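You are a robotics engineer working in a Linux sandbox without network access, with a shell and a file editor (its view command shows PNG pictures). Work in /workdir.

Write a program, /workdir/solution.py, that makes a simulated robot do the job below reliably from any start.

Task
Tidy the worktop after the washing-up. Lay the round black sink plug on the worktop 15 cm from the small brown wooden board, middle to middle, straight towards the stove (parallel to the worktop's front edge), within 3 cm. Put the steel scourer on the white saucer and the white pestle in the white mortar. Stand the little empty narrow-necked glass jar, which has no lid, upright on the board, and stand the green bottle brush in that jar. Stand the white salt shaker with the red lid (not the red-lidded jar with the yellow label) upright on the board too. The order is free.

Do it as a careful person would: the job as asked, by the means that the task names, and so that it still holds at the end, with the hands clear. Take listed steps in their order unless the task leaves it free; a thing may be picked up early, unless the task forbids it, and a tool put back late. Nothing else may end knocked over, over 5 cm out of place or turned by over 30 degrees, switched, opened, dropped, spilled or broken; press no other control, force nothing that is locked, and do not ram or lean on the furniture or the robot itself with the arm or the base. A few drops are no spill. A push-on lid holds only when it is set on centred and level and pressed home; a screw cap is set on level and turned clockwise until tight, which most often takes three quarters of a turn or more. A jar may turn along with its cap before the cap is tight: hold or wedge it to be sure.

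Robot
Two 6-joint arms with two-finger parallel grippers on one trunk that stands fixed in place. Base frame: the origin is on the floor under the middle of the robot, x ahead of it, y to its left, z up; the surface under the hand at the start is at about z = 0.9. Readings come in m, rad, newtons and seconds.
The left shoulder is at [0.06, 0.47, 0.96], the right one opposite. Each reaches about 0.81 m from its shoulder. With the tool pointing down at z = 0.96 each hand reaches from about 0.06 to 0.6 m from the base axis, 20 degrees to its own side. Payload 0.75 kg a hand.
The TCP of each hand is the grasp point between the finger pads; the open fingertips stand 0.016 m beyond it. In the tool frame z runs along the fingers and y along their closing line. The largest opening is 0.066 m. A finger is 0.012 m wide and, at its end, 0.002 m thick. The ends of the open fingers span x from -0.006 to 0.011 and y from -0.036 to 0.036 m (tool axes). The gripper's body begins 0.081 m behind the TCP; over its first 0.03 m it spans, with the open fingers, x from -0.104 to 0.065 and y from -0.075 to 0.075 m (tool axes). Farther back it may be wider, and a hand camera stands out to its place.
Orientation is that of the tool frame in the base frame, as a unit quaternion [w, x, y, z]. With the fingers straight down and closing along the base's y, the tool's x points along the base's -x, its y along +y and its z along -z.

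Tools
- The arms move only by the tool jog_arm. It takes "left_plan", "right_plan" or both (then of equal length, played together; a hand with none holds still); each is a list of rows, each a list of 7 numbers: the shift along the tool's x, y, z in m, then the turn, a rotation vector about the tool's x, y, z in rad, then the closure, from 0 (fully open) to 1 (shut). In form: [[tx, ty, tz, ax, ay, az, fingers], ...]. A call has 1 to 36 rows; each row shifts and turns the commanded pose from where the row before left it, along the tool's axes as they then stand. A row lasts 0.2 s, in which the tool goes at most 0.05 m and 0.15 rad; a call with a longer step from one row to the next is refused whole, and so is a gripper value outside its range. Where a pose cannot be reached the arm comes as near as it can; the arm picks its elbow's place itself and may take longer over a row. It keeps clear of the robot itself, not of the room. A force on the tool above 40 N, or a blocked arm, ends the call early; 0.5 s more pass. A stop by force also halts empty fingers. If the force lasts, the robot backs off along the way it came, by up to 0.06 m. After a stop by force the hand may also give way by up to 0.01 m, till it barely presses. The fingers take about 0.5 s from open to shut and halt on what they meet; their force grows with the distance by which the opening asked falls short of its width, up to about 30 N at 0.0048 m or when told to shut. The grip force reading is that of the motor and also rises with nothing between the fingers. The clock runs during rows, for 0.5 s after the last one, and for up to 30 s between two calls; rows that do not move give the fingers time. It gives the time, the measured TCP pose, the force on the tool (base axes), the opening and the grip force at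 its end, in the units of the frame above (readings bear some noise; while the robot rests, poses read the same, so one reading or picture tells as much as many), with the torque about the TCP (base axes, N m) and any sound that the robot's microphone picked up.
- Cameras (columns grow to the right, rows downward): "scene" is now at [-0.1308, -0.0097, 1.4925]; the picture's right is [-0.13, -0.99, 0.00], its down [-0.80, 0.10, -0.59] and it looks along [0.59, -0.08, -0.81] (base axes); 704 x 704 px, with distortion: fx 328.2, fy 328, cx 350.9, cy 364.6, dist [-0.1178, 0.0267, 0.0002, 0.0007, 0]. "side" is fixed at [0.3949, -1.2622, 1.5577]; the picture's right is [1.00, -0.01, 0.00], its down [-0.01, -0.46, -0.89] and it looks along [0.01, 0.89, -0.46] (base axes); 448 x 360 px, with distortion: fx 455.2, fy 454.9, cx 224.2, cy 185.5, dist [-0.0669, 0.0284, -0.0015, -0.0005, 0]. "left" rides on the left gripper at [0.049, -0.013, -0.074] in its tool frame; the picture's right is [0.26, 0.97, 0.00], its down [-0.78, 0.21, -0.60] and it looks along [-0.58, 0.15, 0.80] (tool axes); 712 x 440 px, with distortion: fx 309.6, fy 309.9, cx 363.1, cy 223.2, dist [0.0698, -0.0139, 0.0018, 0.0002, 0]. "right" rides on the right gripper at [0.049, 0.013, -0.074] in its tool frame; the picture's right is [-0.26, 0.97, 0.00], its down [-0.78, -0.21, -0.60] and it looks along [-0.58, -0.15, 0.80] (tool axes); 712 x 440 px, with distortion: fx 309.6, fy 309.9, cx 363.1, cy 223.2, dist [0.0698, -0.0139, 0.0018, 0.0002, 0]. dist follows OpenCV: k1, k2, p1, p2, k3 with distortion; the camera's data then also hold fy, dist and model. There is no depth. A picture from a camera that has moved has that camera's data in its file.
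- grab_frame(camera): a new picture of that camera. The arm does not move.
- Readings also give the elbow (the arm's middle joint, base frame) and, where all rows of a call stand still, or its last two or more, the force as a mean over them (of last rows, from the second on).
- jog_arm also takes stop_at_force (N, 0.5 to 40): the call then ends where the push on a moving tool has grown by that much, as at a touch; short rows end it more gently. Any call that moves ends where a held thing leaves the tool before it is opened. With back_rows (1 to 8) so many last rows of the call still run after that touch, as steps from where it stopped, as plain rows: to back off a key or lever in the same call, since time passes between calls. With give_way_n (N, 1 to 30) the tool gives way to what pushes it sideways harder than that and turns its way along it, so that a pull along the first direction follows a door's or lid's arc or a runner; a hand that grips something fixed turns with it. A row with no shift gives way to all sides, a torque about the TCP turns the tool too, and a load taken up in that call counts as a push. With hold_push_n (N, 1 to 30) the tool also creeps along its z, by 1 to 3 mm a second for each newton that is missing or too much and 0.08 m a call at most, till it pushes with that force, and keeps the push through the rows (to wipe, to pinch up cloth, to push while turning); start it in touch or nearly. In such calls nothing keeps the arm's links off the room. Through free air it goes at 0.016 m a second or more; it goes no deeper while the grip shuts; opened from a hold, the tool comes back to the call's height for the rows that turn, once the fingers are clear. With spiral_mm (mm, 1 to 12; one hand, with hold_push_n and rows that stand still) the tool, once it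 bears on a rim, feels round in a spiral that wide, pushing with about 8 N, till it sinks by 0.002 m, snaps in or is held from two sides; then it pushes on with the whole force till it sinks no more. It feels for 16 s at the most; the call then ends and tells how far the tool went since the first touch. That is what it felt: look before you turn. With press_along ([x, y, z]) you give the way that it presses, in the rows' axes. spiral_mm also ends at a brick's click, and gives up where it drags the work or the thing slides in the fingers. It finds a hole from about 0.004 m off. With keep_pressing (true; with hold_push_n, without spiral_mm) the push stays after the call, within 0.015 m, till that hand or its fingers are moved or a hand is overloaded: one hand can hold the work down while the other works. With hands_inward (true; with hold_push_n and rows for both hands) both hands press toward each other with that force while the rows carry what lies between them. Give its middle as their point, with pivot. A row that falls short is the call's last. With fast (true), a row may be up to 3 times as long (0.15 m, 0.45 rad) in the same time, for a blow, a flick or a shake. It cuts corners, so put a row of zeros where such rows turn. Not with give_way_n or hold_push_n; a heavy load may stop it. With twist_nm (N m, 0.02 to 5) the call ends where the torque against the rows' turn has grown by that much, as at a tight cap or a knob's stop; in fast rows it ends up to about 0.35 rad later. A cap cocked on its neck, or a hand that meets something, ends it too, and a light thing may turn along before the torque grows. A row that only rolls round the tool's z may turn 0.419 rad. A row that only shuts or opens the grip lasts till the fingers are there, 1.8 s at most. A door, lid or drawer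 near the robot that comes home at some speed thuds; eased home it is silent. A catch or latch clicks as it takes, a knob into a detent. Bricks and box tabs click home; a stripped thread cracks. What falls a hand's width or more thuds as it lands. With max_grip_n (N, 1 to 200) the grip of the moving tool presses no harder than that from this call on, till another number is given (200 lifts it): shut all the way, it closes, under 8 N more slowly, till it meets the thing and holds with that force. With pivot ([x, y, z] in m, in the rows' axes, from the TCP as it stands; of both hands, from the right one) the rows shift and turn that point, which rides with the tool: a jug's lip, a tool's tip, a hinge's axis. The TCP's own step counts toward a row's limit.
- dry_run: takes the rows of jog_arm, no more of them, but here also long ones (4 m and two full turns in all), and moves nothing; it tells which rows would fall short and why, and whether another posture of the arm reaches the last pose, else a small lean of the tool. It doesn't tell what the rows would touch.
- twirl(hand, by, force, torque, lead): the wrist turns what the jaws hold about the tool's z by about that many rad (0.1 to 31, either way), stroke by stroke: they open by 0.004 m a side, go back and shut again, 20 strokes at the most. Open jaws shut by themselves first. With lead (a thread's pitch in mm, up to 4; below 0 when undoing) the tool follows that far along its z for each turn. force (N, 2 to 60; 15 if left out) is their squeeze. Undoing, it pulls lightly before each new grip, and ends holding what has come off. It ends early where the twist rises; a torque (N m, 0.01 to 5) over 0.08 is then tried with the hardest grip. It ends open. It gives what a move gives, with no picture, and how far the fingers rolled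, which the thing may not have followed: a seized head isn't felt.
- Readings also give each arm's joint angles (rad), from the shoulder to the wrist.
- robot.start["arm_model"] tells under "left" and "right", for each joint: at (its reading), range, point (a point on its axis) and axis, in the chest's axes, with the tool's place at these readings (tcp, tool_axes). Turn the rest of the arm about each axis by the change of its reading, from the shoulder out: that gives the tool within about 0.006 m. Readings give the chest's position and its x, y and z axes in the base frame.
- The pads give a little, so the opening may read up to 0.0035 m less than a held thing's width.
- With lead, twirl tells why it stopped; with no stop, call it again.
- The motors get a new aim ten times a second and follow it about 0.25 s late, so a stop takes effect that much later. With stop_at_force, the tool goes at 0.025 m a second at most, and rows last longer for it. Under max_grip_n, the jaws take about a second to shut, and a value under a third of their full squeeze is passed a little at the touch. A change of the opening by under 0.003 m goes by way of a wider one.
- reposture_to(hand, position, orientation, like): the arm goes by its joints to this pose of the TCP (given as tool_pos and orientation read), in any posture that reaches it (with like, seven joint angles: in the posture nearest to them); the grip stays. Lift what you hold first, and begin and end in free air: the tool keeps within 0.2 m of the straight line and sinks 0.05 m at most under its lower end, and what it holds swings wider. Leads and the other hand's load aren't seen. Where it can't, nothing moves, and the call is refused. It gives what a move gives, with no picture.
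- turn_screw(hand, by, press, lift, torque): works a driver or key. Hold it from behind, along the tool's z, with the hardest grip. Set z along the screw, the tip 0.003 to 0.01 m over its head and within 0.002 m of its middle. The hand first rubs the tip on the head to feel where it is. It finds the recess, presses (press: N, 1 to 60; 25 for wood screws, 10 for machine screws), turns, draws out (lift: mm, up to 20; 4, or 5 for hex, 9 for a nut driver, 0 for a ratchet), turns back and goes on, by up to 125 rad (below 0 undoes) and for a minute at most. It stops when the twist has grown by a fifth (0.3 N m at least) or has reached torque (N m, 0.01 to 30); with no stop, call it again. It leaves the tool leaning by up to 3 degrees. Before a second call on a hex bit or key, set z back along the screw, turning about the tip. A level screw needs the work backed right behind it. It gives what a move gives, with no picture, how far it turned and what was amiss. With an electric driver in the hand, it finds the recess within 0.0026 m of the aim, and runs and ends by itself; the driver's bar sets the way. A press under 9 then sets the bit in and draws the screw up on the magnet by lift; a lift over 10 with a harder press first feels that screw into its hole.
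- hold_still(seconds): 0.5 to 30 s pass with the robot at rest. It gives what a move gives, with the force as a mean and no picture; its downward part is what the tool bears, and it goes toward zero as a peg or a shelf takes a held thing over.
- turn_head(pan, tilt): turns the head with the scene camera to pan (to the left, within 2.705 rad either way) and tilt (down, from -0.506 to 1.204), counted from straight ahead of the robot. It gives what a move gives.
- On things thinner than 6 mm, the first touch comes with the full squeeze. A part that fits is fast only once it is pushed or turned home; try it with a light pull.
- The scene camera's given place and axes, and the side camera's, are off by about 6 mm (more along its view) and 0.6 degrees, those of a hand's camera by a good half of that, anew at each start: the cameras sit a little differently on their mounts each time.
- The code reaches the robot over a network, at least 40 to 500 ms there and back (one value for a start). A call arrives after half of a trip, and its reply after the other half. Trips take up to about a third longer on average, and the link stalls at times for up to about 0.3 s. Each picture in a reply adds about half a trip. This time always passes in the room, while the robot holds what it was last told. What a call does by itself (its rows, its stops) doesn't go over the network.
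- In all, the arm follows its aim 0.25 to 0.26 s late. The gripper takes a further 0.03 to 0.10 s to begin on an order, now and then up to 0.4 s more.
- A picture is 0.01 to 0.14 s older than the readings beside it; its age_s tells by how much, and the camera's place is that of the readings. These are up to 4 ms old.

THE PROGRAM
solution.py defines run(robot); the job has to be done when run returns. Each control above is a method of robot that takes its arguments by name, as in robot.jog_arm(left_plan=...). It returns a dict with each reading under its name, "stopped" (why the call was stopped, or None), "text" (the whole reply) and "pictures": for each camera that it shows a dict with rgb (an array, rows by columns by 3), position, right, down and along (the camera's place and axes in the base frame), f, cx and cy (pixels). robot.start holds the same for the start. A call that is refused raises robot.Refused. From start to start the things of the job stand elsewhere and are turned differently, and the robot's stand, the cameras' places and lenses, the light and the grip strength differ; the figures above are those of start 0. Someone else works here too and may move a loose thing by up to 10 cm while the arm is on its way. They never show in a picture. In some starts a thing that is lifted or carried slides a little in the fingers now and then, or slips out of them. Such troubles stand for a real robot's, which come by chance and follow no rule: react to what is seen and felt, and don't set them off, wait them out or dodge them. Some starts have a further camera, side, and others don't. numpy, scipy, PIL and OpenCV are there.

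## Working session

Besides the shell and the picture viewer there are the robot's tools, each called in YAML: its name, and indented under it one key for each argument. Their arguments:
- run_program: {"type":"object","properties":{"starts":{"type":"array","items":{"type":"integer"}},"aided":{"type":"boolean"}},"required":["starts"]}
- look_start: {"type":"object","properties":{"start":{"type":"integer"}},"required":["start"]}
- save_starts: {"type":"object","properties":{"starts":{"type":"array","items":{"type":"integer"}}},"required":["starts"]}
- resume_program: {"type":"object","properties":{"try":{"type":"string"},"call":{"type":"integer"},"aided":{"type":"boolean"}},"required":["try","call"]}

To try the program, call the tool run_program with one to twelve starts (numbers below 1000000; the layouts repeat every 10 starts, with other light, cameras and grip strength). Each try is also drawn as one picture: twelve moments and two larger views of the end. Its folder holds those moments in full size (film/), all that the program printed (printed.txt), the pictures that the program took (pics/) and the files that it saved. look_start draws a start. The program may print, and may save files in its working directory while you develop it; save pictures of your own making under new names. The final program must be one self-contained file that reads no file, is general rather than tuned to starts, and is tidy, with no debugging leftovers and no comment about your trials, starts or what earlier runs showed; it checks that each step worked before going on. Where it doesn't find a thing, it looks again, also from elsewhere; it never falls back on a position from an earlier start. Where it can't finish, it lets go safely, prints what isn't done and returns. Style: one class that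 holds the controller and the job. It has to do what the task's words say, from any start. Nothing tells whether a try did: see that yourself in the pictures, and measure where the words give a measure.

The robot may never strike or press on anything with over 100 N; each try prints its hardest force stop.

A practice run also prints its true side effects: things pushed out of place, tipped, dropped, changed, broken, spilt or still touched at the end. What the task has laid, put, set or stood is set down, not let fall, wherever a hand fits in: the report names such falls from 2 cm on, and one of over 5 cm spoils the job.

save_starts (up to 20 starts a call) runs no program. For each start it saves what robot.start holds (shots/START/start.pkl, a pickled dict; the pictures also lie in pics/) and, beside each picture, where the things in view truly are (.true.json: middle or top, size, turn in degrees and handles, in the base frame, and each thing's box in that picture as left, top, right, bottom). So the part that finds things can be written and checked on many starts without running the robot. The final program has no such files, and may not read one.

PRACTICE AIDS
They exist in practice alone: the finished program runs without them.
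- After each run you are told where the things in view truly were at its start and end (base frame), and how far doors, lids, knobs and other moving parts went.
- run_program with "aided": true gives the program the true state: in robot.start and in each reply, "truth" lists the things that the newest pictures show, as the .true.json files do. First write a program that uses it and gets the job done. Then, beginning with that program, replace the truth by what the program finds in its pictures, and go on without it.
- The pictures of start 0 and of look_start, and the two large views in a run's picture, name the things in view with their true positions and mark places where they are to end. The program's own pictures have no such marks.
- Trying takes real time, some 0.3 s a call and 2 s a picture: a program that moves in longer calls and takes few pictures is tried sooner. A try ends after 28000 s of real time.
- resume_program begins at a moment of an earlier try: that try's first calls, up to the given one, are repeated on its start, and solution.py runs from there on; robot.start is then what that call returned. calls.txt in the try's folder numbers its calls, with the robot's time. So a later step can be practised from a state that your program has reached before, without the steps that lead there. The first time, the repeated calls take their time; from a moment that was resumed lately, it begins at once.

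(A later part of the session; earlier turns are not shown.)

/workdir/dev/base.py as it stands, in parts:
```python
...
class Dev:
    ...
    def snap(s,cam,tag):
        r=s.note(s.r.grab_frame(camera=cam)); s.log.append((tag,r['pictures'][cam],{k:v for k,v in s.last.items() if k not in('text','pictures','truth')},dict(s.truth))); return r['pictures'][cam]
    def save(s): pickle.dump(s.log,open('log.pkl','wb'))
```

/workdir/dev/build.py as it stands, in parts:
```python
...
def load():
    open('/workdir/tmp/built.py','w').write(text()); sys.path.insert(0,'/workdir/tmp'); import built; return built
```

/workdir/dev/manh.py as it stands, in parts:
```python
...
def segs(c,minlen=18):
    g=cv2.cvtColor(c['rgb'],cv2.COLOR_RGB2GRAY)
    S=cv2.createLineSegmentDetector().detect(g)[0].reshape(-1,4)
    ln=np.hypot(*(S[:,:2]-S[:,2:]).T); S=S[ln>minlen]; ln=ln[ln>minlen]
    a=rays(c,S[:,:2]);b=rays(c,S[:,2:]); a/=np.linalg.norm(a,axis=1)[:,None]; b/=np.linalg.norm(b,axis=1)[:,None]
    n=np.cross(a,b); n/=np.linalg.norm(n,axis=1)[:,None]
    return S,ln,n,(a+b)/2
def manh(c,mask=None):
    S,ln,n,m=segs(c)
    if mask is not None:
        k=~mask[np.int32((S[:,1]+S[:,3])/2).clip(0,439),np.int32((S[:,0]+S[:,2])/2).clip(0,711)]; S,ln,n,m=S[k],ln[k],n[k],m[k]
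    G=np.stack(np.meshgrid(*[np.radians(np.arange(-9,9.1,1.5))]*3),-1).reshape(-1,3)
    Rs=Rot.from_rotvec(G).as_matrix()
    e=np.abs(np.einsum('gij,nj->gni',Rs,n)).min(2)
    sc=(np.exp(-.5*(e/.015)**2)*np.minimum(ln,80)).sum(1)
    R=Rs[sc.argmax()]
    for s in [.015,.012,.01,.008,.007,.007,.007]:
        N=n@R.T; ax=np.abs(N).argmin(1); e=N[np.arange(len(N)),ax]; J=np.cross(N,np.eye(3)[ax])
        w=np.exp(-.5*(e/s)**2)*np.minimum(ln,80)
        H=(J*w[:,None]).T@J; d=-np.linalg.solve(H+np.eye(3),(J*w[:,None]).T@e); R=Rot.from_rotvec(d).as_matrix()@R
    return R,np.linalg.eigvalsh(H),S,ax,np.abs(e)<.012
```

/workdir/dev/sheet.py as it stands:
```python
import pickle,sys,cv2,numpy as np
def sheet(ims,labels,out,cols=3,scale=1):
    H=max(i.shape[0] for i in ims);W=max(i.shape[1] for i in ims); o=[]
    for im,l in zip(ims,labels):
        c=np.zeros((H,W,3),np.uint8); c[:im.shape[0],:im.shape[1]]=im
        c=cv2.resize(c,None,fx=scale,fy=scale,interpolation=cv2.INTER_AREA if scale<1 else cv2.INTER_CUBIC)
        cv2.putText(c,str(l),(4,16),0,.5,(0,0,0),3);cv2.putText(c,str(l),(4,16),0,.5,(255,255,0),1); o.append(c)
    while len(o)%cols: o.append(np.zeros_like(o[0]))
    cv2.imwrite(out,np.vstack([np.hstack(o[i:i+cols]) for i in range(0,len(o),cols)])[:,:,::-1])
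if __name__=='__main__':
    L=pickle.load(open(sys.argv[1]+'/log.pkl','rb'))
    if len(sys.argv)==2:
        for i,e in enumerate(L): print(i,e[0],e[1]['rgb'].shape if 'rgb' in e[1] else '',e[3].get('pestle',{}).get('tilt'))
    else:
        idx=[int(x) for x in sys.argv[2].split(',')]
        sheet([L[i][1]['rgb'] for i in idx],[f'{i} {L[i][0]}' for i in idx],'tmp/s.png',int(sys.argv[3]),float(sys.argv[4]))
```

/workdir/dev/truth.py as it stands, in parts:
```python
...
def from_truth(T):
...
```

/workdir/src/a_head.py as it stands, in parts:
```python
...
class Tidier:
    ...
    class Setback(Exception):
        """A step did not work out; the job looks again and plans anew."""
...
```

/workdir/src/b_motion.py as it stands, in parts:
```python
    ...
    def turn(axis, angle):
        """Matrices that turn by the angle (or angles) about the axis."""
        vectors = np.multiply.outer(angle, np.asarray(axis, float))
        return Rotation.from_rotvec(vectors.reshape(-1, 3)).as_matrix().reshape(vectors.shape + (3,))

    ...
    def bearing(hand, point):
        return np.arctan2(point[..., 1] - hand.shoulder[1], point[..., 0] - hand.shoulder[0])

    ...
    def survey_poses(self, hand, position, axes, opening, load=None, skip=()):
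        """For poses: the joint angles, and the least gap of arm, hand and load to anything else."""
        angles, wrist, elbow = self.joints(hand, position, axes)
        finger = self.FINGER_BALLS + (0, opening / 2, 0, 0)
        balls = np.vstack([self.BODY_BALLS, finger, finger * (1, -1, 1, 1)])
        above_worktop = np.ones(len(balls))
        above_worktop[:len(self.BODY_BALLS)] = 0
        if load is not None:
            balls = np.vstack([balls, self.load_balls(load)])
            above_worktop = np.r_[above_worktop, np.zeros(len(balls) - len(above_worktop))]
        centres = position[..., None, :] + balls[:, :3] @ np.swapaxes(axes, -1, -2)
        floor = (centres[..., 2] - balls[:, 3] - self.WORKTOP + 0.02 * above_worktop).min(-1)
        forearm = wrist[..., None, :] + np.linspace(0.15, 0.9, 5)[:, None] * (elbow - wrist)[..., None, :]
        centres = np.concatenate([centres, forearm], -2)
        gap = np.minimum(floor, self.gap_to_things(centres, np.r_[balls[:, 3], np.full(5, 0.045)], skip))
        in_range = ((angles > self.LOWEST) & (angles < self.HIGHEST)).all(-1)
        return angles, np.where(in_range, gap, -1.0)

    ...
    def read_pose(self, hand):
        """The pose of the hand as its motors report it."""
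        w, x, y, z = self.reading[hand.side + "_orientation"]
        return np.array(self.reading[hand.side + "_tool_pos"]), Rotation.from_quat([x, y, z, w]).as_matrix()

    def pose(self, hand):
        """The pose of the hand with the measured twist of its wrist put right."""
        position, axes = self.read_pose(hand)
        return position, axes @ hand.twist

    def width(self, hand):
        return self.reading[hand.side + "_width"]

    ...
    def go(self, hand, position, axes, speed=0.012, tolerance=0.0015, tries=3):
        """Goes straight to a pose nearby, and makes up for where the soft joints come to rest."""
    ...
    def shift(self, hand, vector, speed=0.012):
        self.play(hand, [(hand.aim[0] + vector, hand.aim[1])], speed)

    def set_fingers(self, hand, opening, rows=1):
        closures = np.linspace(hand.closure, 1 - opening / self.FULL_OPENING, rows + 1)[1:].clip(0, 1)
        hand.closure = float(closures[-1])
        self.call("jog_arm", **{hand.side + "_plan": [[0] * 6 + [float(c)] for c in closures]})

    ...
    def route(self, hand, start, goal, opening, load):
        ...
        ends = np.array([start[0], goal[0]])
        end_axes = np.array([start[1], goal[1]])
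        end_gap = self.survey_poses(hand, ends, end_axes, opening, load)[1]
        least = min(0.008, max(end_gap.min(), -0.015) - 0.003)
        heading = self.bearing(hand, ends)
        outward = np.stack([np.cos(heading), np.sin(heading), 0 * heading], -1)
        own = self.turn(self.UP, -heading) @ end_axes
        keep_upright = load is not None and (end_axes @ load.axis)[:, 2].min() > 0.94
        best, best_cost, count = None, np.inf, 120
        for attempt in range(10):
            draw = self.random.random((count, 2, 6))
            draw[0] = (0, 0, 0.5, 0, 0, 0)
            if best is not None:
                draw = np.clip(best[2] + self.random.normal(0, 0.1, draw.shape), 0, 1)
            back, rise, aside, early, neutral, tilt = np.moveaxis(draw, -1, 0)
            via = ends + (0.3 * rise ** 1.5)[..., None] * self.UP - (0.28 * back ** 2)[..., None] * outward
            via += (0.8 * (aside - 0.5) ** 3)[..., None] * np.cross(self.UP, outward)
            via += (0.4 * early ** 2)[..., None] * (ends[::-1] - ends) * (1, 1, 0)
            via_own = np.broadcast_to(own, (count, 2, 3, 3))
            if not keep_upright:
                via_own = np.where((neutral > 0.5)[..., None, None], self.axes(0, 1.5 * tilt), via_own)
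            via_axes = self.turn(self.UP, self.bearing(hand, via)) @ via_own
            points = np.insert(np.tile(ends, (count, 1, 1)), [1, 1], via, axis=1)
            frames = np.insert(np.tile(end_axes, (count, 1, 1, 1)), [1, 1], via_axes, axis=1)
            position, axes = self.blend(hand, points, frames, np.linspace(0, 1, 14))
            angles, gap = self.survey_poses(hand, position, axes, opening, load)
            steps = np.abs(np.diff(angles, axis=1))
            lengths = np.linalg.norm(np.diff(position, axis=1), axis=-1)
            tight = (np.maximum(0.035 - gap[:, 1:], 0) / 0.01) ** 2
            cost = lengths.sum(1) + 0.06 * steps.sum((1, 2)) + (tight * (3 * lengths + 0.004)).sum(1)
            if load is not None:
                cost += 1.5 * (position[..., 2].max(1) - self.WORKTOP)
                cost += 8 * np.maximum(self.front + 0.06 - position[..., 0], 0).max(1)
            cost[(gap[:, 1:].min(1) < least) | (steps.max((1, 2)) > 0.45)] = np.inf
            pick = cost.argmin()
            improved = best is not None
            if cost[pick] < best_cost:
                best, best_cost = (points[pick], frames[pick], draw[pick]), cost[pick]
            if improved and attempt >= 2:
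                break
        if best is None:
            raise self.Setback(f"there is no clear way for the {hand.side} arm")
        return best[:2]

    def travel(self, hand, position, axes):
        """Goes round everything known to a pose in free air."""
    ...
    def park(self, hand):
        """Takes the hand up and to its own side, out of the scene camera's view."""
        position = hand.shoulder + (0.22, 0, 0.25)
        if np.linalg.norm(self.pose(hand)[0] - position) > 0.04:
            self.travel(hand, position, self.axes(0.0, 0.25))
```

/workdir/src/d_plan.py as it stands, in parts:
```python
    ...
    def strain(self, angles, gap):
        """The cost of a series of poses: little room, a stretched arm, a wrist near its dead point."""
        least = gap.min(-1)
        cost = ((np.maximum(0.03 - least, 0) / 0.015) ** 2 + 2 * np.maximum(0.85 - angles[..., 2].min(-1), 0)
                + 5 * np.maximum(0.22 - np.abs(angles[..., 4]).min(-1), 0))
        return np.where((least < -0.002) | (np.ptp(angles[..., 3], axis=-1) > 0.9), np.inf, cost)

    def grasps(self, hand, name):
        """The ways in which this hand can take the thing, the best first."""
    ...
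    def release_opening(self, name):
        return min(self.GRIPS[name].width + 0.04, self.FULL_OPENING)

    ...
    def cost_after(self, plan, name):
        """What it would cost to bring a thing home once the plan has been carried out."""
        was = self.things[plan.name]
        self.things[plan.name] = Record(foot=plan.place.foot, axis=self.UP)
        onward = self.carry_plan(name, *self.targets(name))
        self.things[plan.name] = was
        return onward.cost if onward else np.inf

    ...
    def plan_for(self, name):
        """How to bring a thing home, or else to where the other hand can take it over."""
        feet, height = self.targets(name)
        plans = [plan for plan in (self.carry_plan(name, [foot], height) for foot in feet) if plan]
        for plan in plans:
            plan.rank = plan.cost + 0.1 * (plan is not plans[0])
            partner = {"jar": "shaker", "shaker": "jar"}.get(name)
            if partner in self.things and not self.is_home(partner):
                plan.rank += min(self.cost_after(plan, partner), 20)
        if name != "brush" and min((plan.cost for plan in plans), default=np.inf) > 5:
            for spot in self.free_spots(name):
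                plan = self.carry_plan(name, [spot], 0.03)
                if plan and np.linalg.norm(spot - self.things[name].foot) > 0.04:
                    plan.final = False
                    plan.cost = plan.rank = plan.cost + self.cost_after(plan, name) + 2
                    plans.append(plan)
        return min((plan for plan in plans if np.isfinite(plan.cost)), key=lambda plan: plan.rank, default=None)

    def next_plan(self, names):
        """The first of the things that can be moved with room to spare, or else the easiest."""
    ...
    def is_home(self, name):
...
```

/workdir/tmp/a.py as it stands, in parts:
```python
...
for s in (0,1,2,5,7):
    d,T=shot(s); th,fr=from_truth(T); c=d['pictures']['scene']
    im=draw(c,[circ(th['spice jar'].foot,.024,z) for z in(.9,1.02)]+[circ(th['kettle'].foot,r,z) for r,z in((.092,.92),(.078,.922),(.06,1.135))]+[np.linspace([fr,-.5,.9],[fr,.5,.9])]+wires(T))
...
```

View /workdir/tmp/s.png

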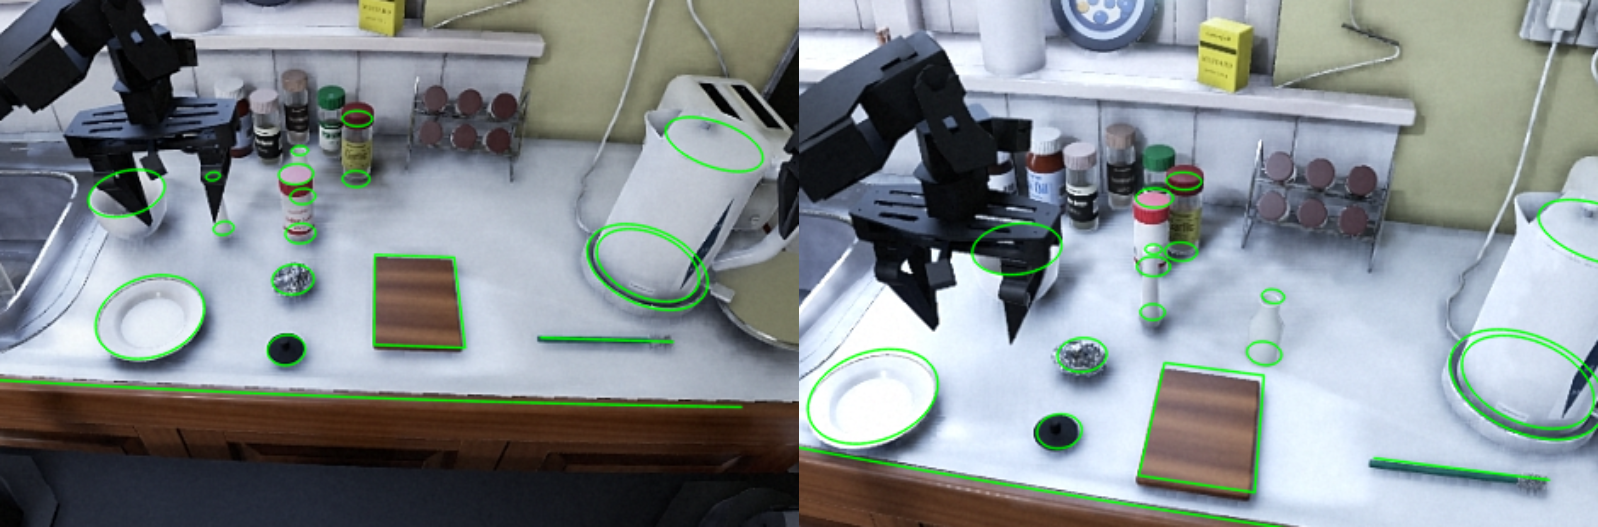

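```bash
cd /workdir; python3 - <<'E'
def sub(f,a,b):
    s=open(f).read(); assert a in s,a; open(f,'w').write(s.replace(a,b))
sub('src/b_motion.py','self.WORKTOP + 0.02 * above_worktop','self.WORKTOP + 0.03 * above_worktop')
sub('src/b_motion.py','''via_own = np.where((neutral > 0.5)[..., None, None], self.axes(0, 1.5 * tilt), via_own)''',
'''in_plane = self.axes(0, np.clip(2.4 * tilt - 0.3, 0, 1.65))
                via_own = np.where((neutral > 0.4)[..., None, None], in_plane, via_own)''')
sub('src/b_motion.py','for attempt in range(10):','for attempt in range(20):')
sub('src/b_motion.py','''            improved = best is not None
''','''            polished += best is not None
''')
sub('src/b_motion.py','if improved and attempt >= 2:','if polished >= (2 if load is None else 4):')
sub('src/b_motion.py','best, best_cost, count = None, np.inf, 120','best, best_cost, count, polished = None, np.inf, 120, 0')
sub('src/d_plan.py','plan.cost = plan.rank = plan.cost + self.cost_after(plan, name) + 2','plan.rank = plan.cost + self.cost_after(plan, name) + 3')
sub('src/d_plan.py','if np.isfinite(plan.cost)), key','if np.isfinite(plan.rank)), key')
E
cat > src/e_job.py <<'E'
    # ------------------------------------------------------------------ the job

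    def watch(self, hand, point, distance, tilts=(0.2, 1.1), best=0.5):
        """Brings the hand's camera to where it sees the point beyond the fingertips."""
        tilt, swing = map(np.ravel, np.meshgrid(np.arange(*tilts, 0.1), np.arange(-0.6, 0.61, 0.2)))
        axes = self.axes(self.bearing(hand, point) + swing, tilt)
        position = point - axes @ (np.array([0.049, 0, -0.074]) + distance * np.array([-0.3, 0, 0.954]))
        cost = self.strain(*self.survey_poses(hand, position[:, None], axes[:, None], self.FULL_OPENING))
        cost += np.abs(tilt - best) + np.abs(swing)
        if not np.isfinite(cost.min()):
            raise self.Setback(f"the {hand.side} hand has no view of the place")
        self.travel(hand, position[cost.argmin()], axes[cost.argmin()])

    def holds(self, hand):
        return self.width(hand) > 0.45 * self.GRIPS[hand.load.name].width

    def pick(self, hand, name, grasp):
        grip = self.GRIPS[name]
        axes = grasp.axes
        self.set_fingers(hand, grip.opening)
        self.travel(hand, grasp.position - self.STANDOFF * axes[:, 2], axes)
        for distance in (0.045, 0.0):
            self.examine(hand, name)
            position = self.things[name].foot - axes @ grasp.load.foot
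            self.go(hand, position - distance * axes[:, 2], axes, tolerance=0.003 if distance else 0.0012, tries=4)
        self.examine(hand, name)
        self.set_fingers(hand, grip.width + 0.004, rows=3)
        self.set_fingers(hand, 0)
        position, axes = self.pose(hand)
        thing = self.things.pop(name)
        foot = axes.T @ (thing.foot - position)
        hand.load = Record(name=name, foot=foot, axis=axes.T @ thing.axis)
        self.inspect_load(hand)
        self.shift(hand, (self.LIFT + 0.005) * self.UP, 0.008)
        self.inspect_load(hand)
        if not self.holds(hand):
            raise self.Setback(f"the {name} is not in the hand")

    def put(self, hand, place):
        name = hand.load.name
        position = place.foot - place.axes @ hand.load.foot
        self.travel(hand, position + place.height * self.UP, place.axes)
        self.go(hand, position + place.height * self.UP, place.axes, tolerance=0.003, tries=2)
        self.inspect_load(hand)
        if not self.holds(hand):
            raise self.Setback(f"the {name} has slipped out")
        if name == "brush":
            position = position + self.aim_brush(hand, place)
        self.go(hand, position + 0.008 * self.UP, place.axes, tolerance=0.003, tries=2)
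        self.go(hand, position, place.axes, speed=0.004, tries=2)
        self.inspect_load(hand)
        self.set_fingers(hand, self.GRIPS[name].width + 0.003, rows=3)
        self.set_fingers(hand, self.release_opening(name), rows=3)
        self.things[name] = Record(foot=place.foot, axis=self.UP)
        hand.load = None
        self.shift(hand, -self.RETREAT * place.axes[:, 2])

E
cat > dev/aided.py <<'E'
import sys,pickle,time,traceback; sys.path.insert(0,'/workdir/dev')
from geo import *; from truth import *; import build, manh
B=build.load()
class A(B.Tidier):
    def __init__(s,robot):
        s.log=[]; s.T={}; s.note(robot.start); super().__init__(robot); s.log.append(('start',robot.start,None,dict(s.T)))
    def note(s,r):
        for t in r.get('truth') or []: s.T[t['name']]=t
    def call(s,c,**k):
        r=super().call(c,**k); s.note(r); return r
    def snap(s,cam,tag):
        c=s.call('grab_frame',camera=cam)['pictures'][cam]
        c['camera']=cam; c['loads']={h.side:(dict(vars(h.load)) if h.load else None) for h in s.hands.values()}
        s.log.append((tag,c,{k:v for k,v in s.reading.items() if k not in('text','pictures','truth')},dict(s.T))); return c
    def survey(s):
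        s.snap('scene','survey'); s.things,s.front=from_truth(s.T)
    def examine(s,hand,name):
        s.snap(hand.side,'examine '+name); s.things[name]=from_truth(s.T)[0][name]
    def inspect_load(s,hand):
        n=hand.load.name; s.snap(hand.side,'load '+n); t=s.T[NAMES[n]]; p,R=s.pose(hand)
        print(f"   t={s.reading['t']} {n} w={s.width(hand)} F={s.reading[hand.side+'_gripper_force']} centre in tool",(R.T@(t['centre']-p)*1000).round(1),'z',t['centre'][2],'tilt',t['tilt'],t['yaw'],'f',s.reading[hand.side+'_force'])
    def aim_brush(s,hand,place):
        L=s.hands['left']; s.set_fingers(L,.066)
        s.watch(L,place.foot+[0,0,.1],.22,best=.8); s.snap('left','insert'); s.snap('scene','insert'); print(s.reading['right_joint angles'])
        return np.zeros(3)
    def calib(s,h):
        s.watch(h,s.things['board'].foot+[0,0,.012],.36); c=s.snap(h.side,'calib')
        S,ln,n,m=manh.segs(c); R=s.read_pose(h)[1]; k=(S[:,1]+S[:,3]<240)|(np.abs(S[:,0]+S[:,2]-720)<200)
        an=np.radians(np.arange(-10,10,.1)); e=np.abs(np.einsum('gij,nj->gni',s.turn(R[:,2],an),n[k])).min(2)
        a=an[(np.exp(-.5*(e/.015)**2)*np.minimum(ln[k],80)).sum(1).argmax()]; h.twist=s.turn(s.UP,a); print(h.side,'roll',np.degrees(a))
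        s.watch(h,s.things['board'].foot+[0,0,.012],.33,best=.9); c=s.snap(h.side,'calib')
        s.watch(h,np.array([s.front+.35,s.things['board'].foot[1]+.1,.95]),.38,best=.5); c=s.snap(h.side,'back')
        s.park(h)
    def job(s):
        s.things,s.front=from_truth(s.T); s.things.pop('kettle'); 
        for h in s.hands.values(): s.park(h)
        s.call('turn_head',pan=0.05,tilt=.8); s.survey()
        for h in s.hands.values(): s.calib(h)
        for i in range(9):
            s.survey()
            todo=[n for n in s.ORDER if not s.is_home(n)]
            if not todo: break
            if len(todo)>1 and 'brush' in todo: todo.remove('brush')
            p=s.next_plan(todo)
            if p is None: print('no plan',todo); break
            print(p.name,p.hand.side,'final',p.final,'tilt %.2f'%p.grasp.tilt,'t',s.reading['t'])
            try:
                s.pick(p.hand,p.name,p.grasp); s.put(p.hand,p.place)
            except s.Setback as e:
                print('SETBACK',e); s.set_fingers(p.hand,.066); p.hand.load=None; s.shift(p.hand,-.06*s.pose(p.hand)[1][:,2])
            for h in s.hands.values(): s.park(h)
            t=s.T[NAMES[p.name]]; print('   -> off',((t['centre']-p.place.foot)*1000).round(),'tilt',t['tilt'])
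            if p.name=='brush': s.survey(); break
def run(robot):
    a=A(robot)
    try: a.job()
    finally: pickle.dump(a.log,open('log.pkl','wb'))
E
cat > solution.py <<'E'
import sys; sys.path.insert(0,'/workdir/dev')
from aided import run
E
python3 dev/plantest.py | cut -c1-420 | head -3
```

```text
0 scourer l c0.2+0.0 t0.5 up0.06 [0.0,1.1s] | plug r c0.0+0.0 t0.3 up0.05 [0.0,1.1s] | pestle(relay) r c1.5+0.0 t0.7 up0.05 [0.4,1.1s] | pestle l c0.0+0.1 t0.8 up0.11 [0.0,1.1s] | shaker r c0.1+0.0 t0.8 up0.05 [0.1,1.1s] | jar r c0.1+0.0 t0.7 up0.15 [0.0,1.1s] | brush r c1.1+0.2 t1.8 up0.23 [0.0,1.1s]
1 scourer l c0.0+0.0 t0.3 up0.06 [0.0,1.1s] | plug r c0.1+0.0 t0.4 up0.05 [0.0,1.1s] | pestle l c0.0+0.1 t0.8 up0.10 [0.0,1.1s] | shaker l c0.1+0.0 t0.9 up0.05 [0.1,1.1s] | jar l c0.1+0.0 t0.8 up0.05 [0.1,1.0s] | brush r c1.1+0.2 t1.8 up0.23 [0.0,1.1s]
2 scourer l c0.1+0.0 t0.4 up0.06 [0.0,1.1s] | plug r c0.3+0.2 t0.6 up0.05 [0.0,1.1s] | pestle l c0.0+0.1 t0.8 up0.11 [0.0,1.1s] | jar l c0.1+0.0 t0.8 up0.05 [0.8,1.0s] | shaker l c1.7+0.4 t1.2 up0.18 [0.1,1.2s] | brush r c1.1+0.2 t1.8 up0.25 [0.0,1.1s]
```

run_program:
  starts: [0]
  aided: true

```text
start 0: the program ran to its end; ended at 322 s after 229 calls; force stops 0; side effects: none; picture: runs/005_start0/film.png
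truly, at the start (base frame, m): sink plug middle [0.306, 0.024, 0.912], turned -10.0 degrees; worktop beside the sink top [0.39, -0.07, 0.9], turned -90.0 degrees; steel scourer middle [0.462, -0.029, 0.915], turned 158.0 degrees; saucer middle [0.361, 0.176, 0.91], turned -157.0 degrees; pestle middle [0.594, -0.138, 0.962], turned -110.0 degrees; mortar middle [0.567, 0.239, 0.933], turned 128.0 degrees; bottle brush jar middle [0.645, -0.201, 0.946], turned -115.0 degrees; small wooden board middle [0.398, -0.204, 0.906], turned -90.0 degrees; bottle brush middle [0.339, -0.44, 0.907], turned 0.0 degrees; soap bottle top [0.645, -0.201, 0.905], turned -115.0 degrees; salt shaker middle [0.595, -0.079, 0.956], turned -88.0 degrees; salt shaker lid middle [0.595, -0.079, 1.004], turned -88.0 degrees; kettle lid middle [0.475, -0.539, 1.143], turned to -0.0 degrees (shut 0.0, open 82.0); electric kettle middle [0.457, -0.562, 1.036], turned -128.0 degrees; pint glass middle [0.505, 0.575, 0.804], turned -90.0 degrees; kettle base middle [0.478, -0.535, 0.911], turned -128.0 degrees
truly, at the end (base frame, m): sink plug middle [0.409, -0.364, 0.912], turned 173.0 degrees; worktop beside the sink top [0.39, -0.07, 0.9], turned -90.0 degrees; steel scourer middle [0.356, 0.178, 0.919], turned 164.0 degrees; saucer middle [0.361, 0.176, 0.91], turned -156.0 degrees; pestle middle [0.568, 0.24, 0.974], turned -105.0 degrees; mortar middle [0.567, 0.239, 0.933], turned 128.0 degrees; bottle brush jar middle [0.645, -0.201, 0.946], turned -115.0 degrees; small wooden board middle [0.398, -0.204, 0.906], turned -90.0 degrees; bottle brush middle [0.339, -0.44, 0.907], turned 0.0 degrees; soap bottle top [0.645, -0.201, 0.905], turned -115.0 degrees; salt shaker middle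 [0.595, -0.079, 0.956], turned -88.0 degrees; kettle lid middle [0.475, -0.539, 1.143], turned to -0.0 degrees (shut 0.0, open 82.0); electric kettle middle [0.457, -0.562, 1.036], turned -128.0 degrees; kettle switch middle [0.408, -0.624, 0.938], turned to -0.0 degrees (shut 0.0, open 14.0); kettle base middle [0.478, -0.535, 0.911], turned -128.0 degrees; big saucepan lid middle [0.398, -0.724, 0.926], turned 91.0 degrees
truly, parts that move: kettle lid turns from 0 (shut) to 82 (open) degrees: -0 at the start, -0 to -0 on the way, -0 at the end; kettle switch turns from 0 (shut) to 14 (open) degrees: -0 at the start, -0 to -0 on the way, -0 at the end
and
   -> off [-68. 383.  12.] tilt 0
plug right final True tilt 0.30 t 127.6
   t=144.1 plug w=0.0 F=23.3 centre in tool [-2.7 -5.5 17.5] z 0.912 tilt 0 -94.0 f [-1.9, -4.4, 4.7]
   t=145.9 plug w=0.0 F=23.0 centre in tool [-2.9 -5.4 31.1] z 0.912 tilt 0 -94.0 f [-4.9, -8.3, -6.3]
SETBACK the plug is not in the hand
   -> off [-59. 386.  12.] tilt 0
plug right final True tilt 0.30 t 154.0
   t=168.0 plug w=0.0 F=20.5 centre in tool [-2.6 -3.7 17.3] z 0.912 tilt 0 -109.0 f [-3.4, -5.9, 3.9]
   t=169.8 plug w=0.0 F=20.5 centre in tool [ 1.4 -3.3 35.2] z 0.912 tilt 0 -109.0 f [-8.8, -14.1, -5.8]
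SETBACK the plug is not in the hand
   -> off [-52. 389.  12.] tilt 0
plug right final True tilt 0.30 t 177.9
   t=192.0 plug w=0.0 F=23.7 centre in tool [-4.3 -8.7 17.8] z 0.912 tilt 0 -135.0 f [-2.7, -4.2, 3.4]
   t=193.9 plug w=0.0 F=23.6 centre in tool [-3.9 -8.7 33.2] z 0.912 tilt 0 -135.0 f [-6.1, -10.9, -5.0]
SETBACK the plug is not in the hand
   -> off [-41. 392.  12.] tilt 0
plug right final True tilt 0.30 t 201.8
   t=220.1 plug w=0.0101 F=30.0 centre in tool [ 2.8 -8.3 15.2] z 0.913 tilt 2 -146.0 f [7.7, 14.6, 9.4]
   t=221.9 plug w=0.0101 F=29.9 centre in tool [ 3.1 -8.2 15.4] z 0.928 tilt 1 -146.0 f [-7.1, -11.0, -5.6]
   t=228.7 plug w=0.0101 F=29.6 centre in tool [-1.6 -2.9 17.8] z 0.941 tilt 2 172.0 f [14.3, 6.1, 0.3]
   t=232.4 plug w=0.0099 F=29.7 centre in tool [-1.7 -3.2 17.3] z 0.913 tilt 2 172.0 f [-0.1, 0.0, 9.2]
   -> off [ 11. -10.  12.] tilt 0
pestle right final False tilt 0.70 t 240.9
   t=256.5 pestle w=0.0191 F=30.2 centre in tool [17.4 -4.3 16.9] z 0.963 tilt 3 -110.0 f [-14.7, -7.8, -0.8]
   t=258.3 pestle w=0.0191 F=29.9 centre in tool [18.  -3.3 16.6] z 0.998 tilt 2 -109.0 f [-23.7, -10.8, -8.0]
   t=265.0 pestle w=0.0191 F=29.9 centre in tool [ 22.8 -10.   22.7] z 0.98 tilt 3 -132.0 f [6.1, 4.7, -7.8]
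   t=270.0 pestle w=0.0191 F=29.9 centre in tool [ 23.  -10.6  21.6] z 0.963 tilt 4 -132.0 f [7.2, 8.7, 1.8]
   -> off [ 1. -7. 62.] tilt 0
pestle left final True tilt 0.80 t 280.0
   t=296.5 pestle w=0.0185 F=30.4 centre in tool [20.9  0.  17.1] z 0.962 tilt 0 -132.0 f [8.2, -10.4, 4.0]
   t=298.4 pestle w=0.0185 F=30.1 centre in tool [21.   0.1 16.4] z 0.982 tilt 1 -132.0 f [-6.8, 8.9, -7.4]
   t=305.5 pestle w=0.0185 F=29.7 centre in tool [22.5  1.  17. ] z 1.051 tilt 0 -105.0 f [8.0, -2.5, -4.4]
   t=311.5 pestle w=0.0185 F=30.6 centre in tool [22.1  2.4 16.3] z 0.975 tilt 1 -105.0 f [0.2, -1.6, 6.6]
   -> off [ 1.  1. 62.] tilt 0
```

```bash
cd /workdir; head -22 runs/005_start0/printed.txt; python3 dev/sheet.py runs/005_start0 | cut -d'(' -f1 | tr '\n' ';'
```

```text
left roll -1.2000000000000313
right roll 4.599999999999948
scourer left final True tilt 0.50 t 35.7
   t=53.0 scourer w=0.054 F=30.2 centre in tool [-1.9 -2.4 -0.2] z 0.916 tilt 13 156.0 f [14.1, -15.8, 6.2]
   t=54.9 scourer w=0.0538 F=30.1 centre in tool [-3.1 -2.3  0.3] z 0.931 tilt 13 156.0 f [-6.3, 7.0, -6.7]
   t=60.5 scourer w=0.0538 F=29.7 centre in tool [-1.2 -2.   0.8] z 0.959 tilt 14 164.0 f [9.7, -10.1, 1.7]
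   t=64.7 scourer w=0.0538 F=30.2 centre in tool [-0.8 -2.8  1.5] z 0.922 tilt 13 164.0 f [1.5, -1.4, 7.3]
   -> off [-5.  2. 11.] tilt 14
plug right final True tilt 0.30 t 74.3
   t=93.4 plug w=0.0 F=20.9 centre in tool [ -5.6 -11.6  17.8] z 0.912 tilt 1 -45.0 f [-1.6, -1.3, 4.9]
   t=95.2 plug w=0.0 F=20.8 centre in tool [ -5.9 -11.6  30.3] z 0.912 tilt 0 -45.0 f [-4.0, -6.3, -6.4]
SETBACK the plug is not in the hand
   -> off [-78. 381.  12.] tilt 0
plug right final True tilt 0.30 t 103.2
   t=117.9 plug w=0.0 F=23.3 centre in tool [-3.8 -6.5 17.7] z 0.912 tilt 0 -75.0 f [0.1, -2.1, 6.1]
   t=119.7 plug w=0.0 F=23.3 centre in tool [-3.  -5.8 30.3] z 0.912 tilt 0 -75.0 f [-4.7, -9.2, -6.0]
SETBACK the plug is not in the hand
   -> off [-68. 383.  12.] tilt 0
plug right final True tilt 0.30 t 127.6
   t=144.1 plug w=0.0 F=23.3 centre in tool [-2.7 -5.5 17.5] z 0.912 tilt 0 -94.0 f [-1.9, -4.4, 4.7]
   t=145.9 plug w=0.0 F=23.0 centre in tool [-2.9 -5.4 31.1] z 0.912 tilt 0 -94.0 f [-4.9, -8.3, -6.3]
SETBACK the plug is not in the hand
0 start  0;1 survey ;2 calib ;3 calib ;4 back ;5 calib ;6 calib ;7 back ;8 survey ;9 examine scourer ;10 examine scourer ;11 examine scourer ;12 load scourer ;13 load scourer ;14 load scourer ;15 load scourer ;16 survey ;17 examine plug ;18 examine plug ;19 examine plug ;20 load plug ;21 load plug ;22 survey ;23 examine plug ;24 examine plug ;25 examine plug ;26 load plug ;27 load plug ;28 survey ;29 examine plug ;30 examine plug ;31 examine plug ;32 load plug ;33 load plug ;34 survey ;35 examine plug ;36 examine plug ;37 examine plug ;38 load plug ;39 load plug ;40 survey ;41 examine plug ;42 examine plug ;43 examine plug ;44 load plug ;45 load plug ;46 survey ;47 examine plug ;48 examine plug ;49 examine plug ;50 load plug ;51 load plug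 ;52 load plug ;53 load plug ;54 survey ;55 examine pestle ;56 examine pestle ;57 examine pestle ;58 load pestle ;59 load pestle ;60 load pestle ;61 load pestle ;62 survey ;63 examine pestle ;64 examine pestle ;65 examine pestle ;66 load pestle ;67 load pestle ;68 load pestle ;69 load pestle ;
```

```bash
cd /workdir; python3 dev/sheet.py runs/005_start0 2,4,5,19,20,51,14,57,60,65,68,69 3 0.7
```

```text
(no output)
```

View /workdir/tmp/s.png

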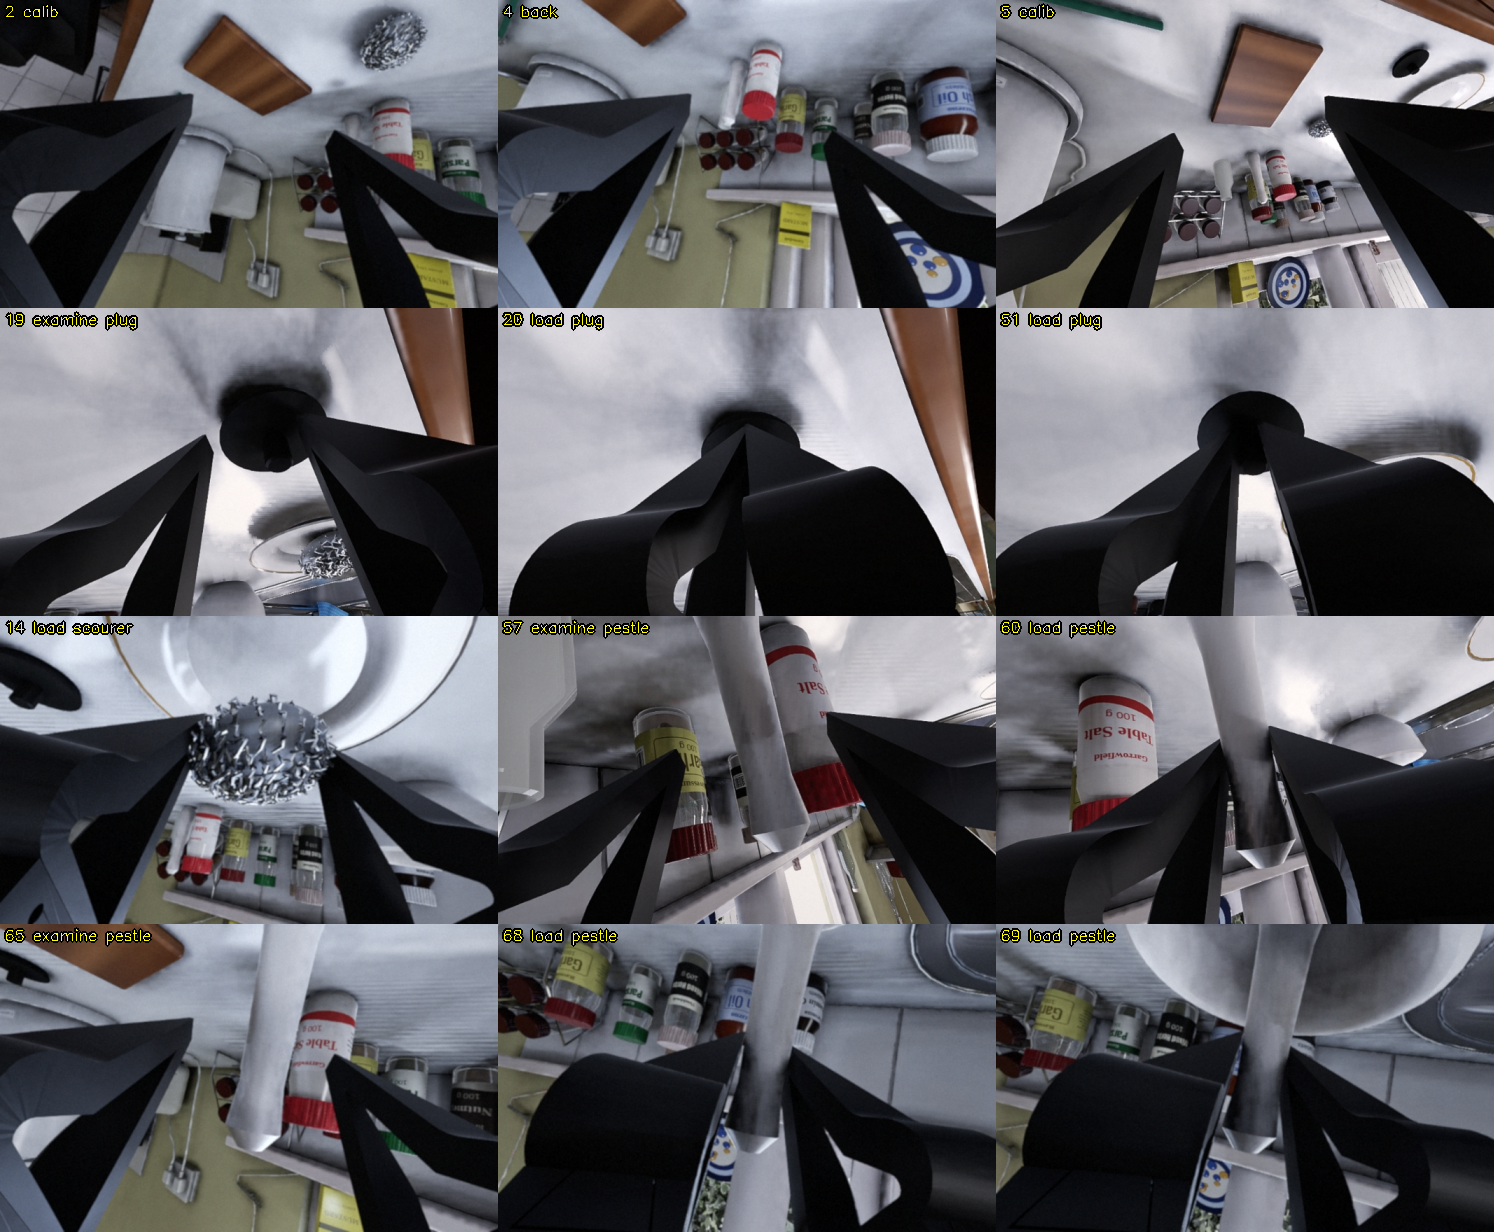

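```bash
cd /workdir; cat >> dev/aided.py <<'E'
def collect(robot):
    s=A(robot)
    try:
        s.things,s.front=from_truth(s.T); s.things.pop('kettle')
        for h in s.hands.values(): s.park(h)
        s.call('turn_head',pan=0.05,tilt=.8); s.survey()
        for h in s.hands.values(): s.calib(h)
        for h,names in((s.hands['left'],['scourer','pestle','shaker','jar']),(s.hands['right'],['plug','brush'])):
            for n in names:
                G=s.grasps(h,n)
                if not G or G[0].cost>3: print('skip',n); continue
                g=G[0]
                try:
                    s.set_fingers(h,s.GRIPS[n].opening); s.travel(h,g.position-.1*g.axes[:,2],g.axes); s.examine(h,n)
                    s.shift(h,.06*g.axes[:,2],.02); s.examine(h,n); s.shift(h,-.06*g.axes[:,2],.03)
                except s.Setback as e: print(n,e)
            s.park(h)
    finally: pickle.dump(s.log,open('log.pkl','wb'))
E
cat > solution.py <<'E'
import sys; sys.path.insert(0,'/workdir/dev')
from aided import collect as run
E
```

```text
(no output)
```

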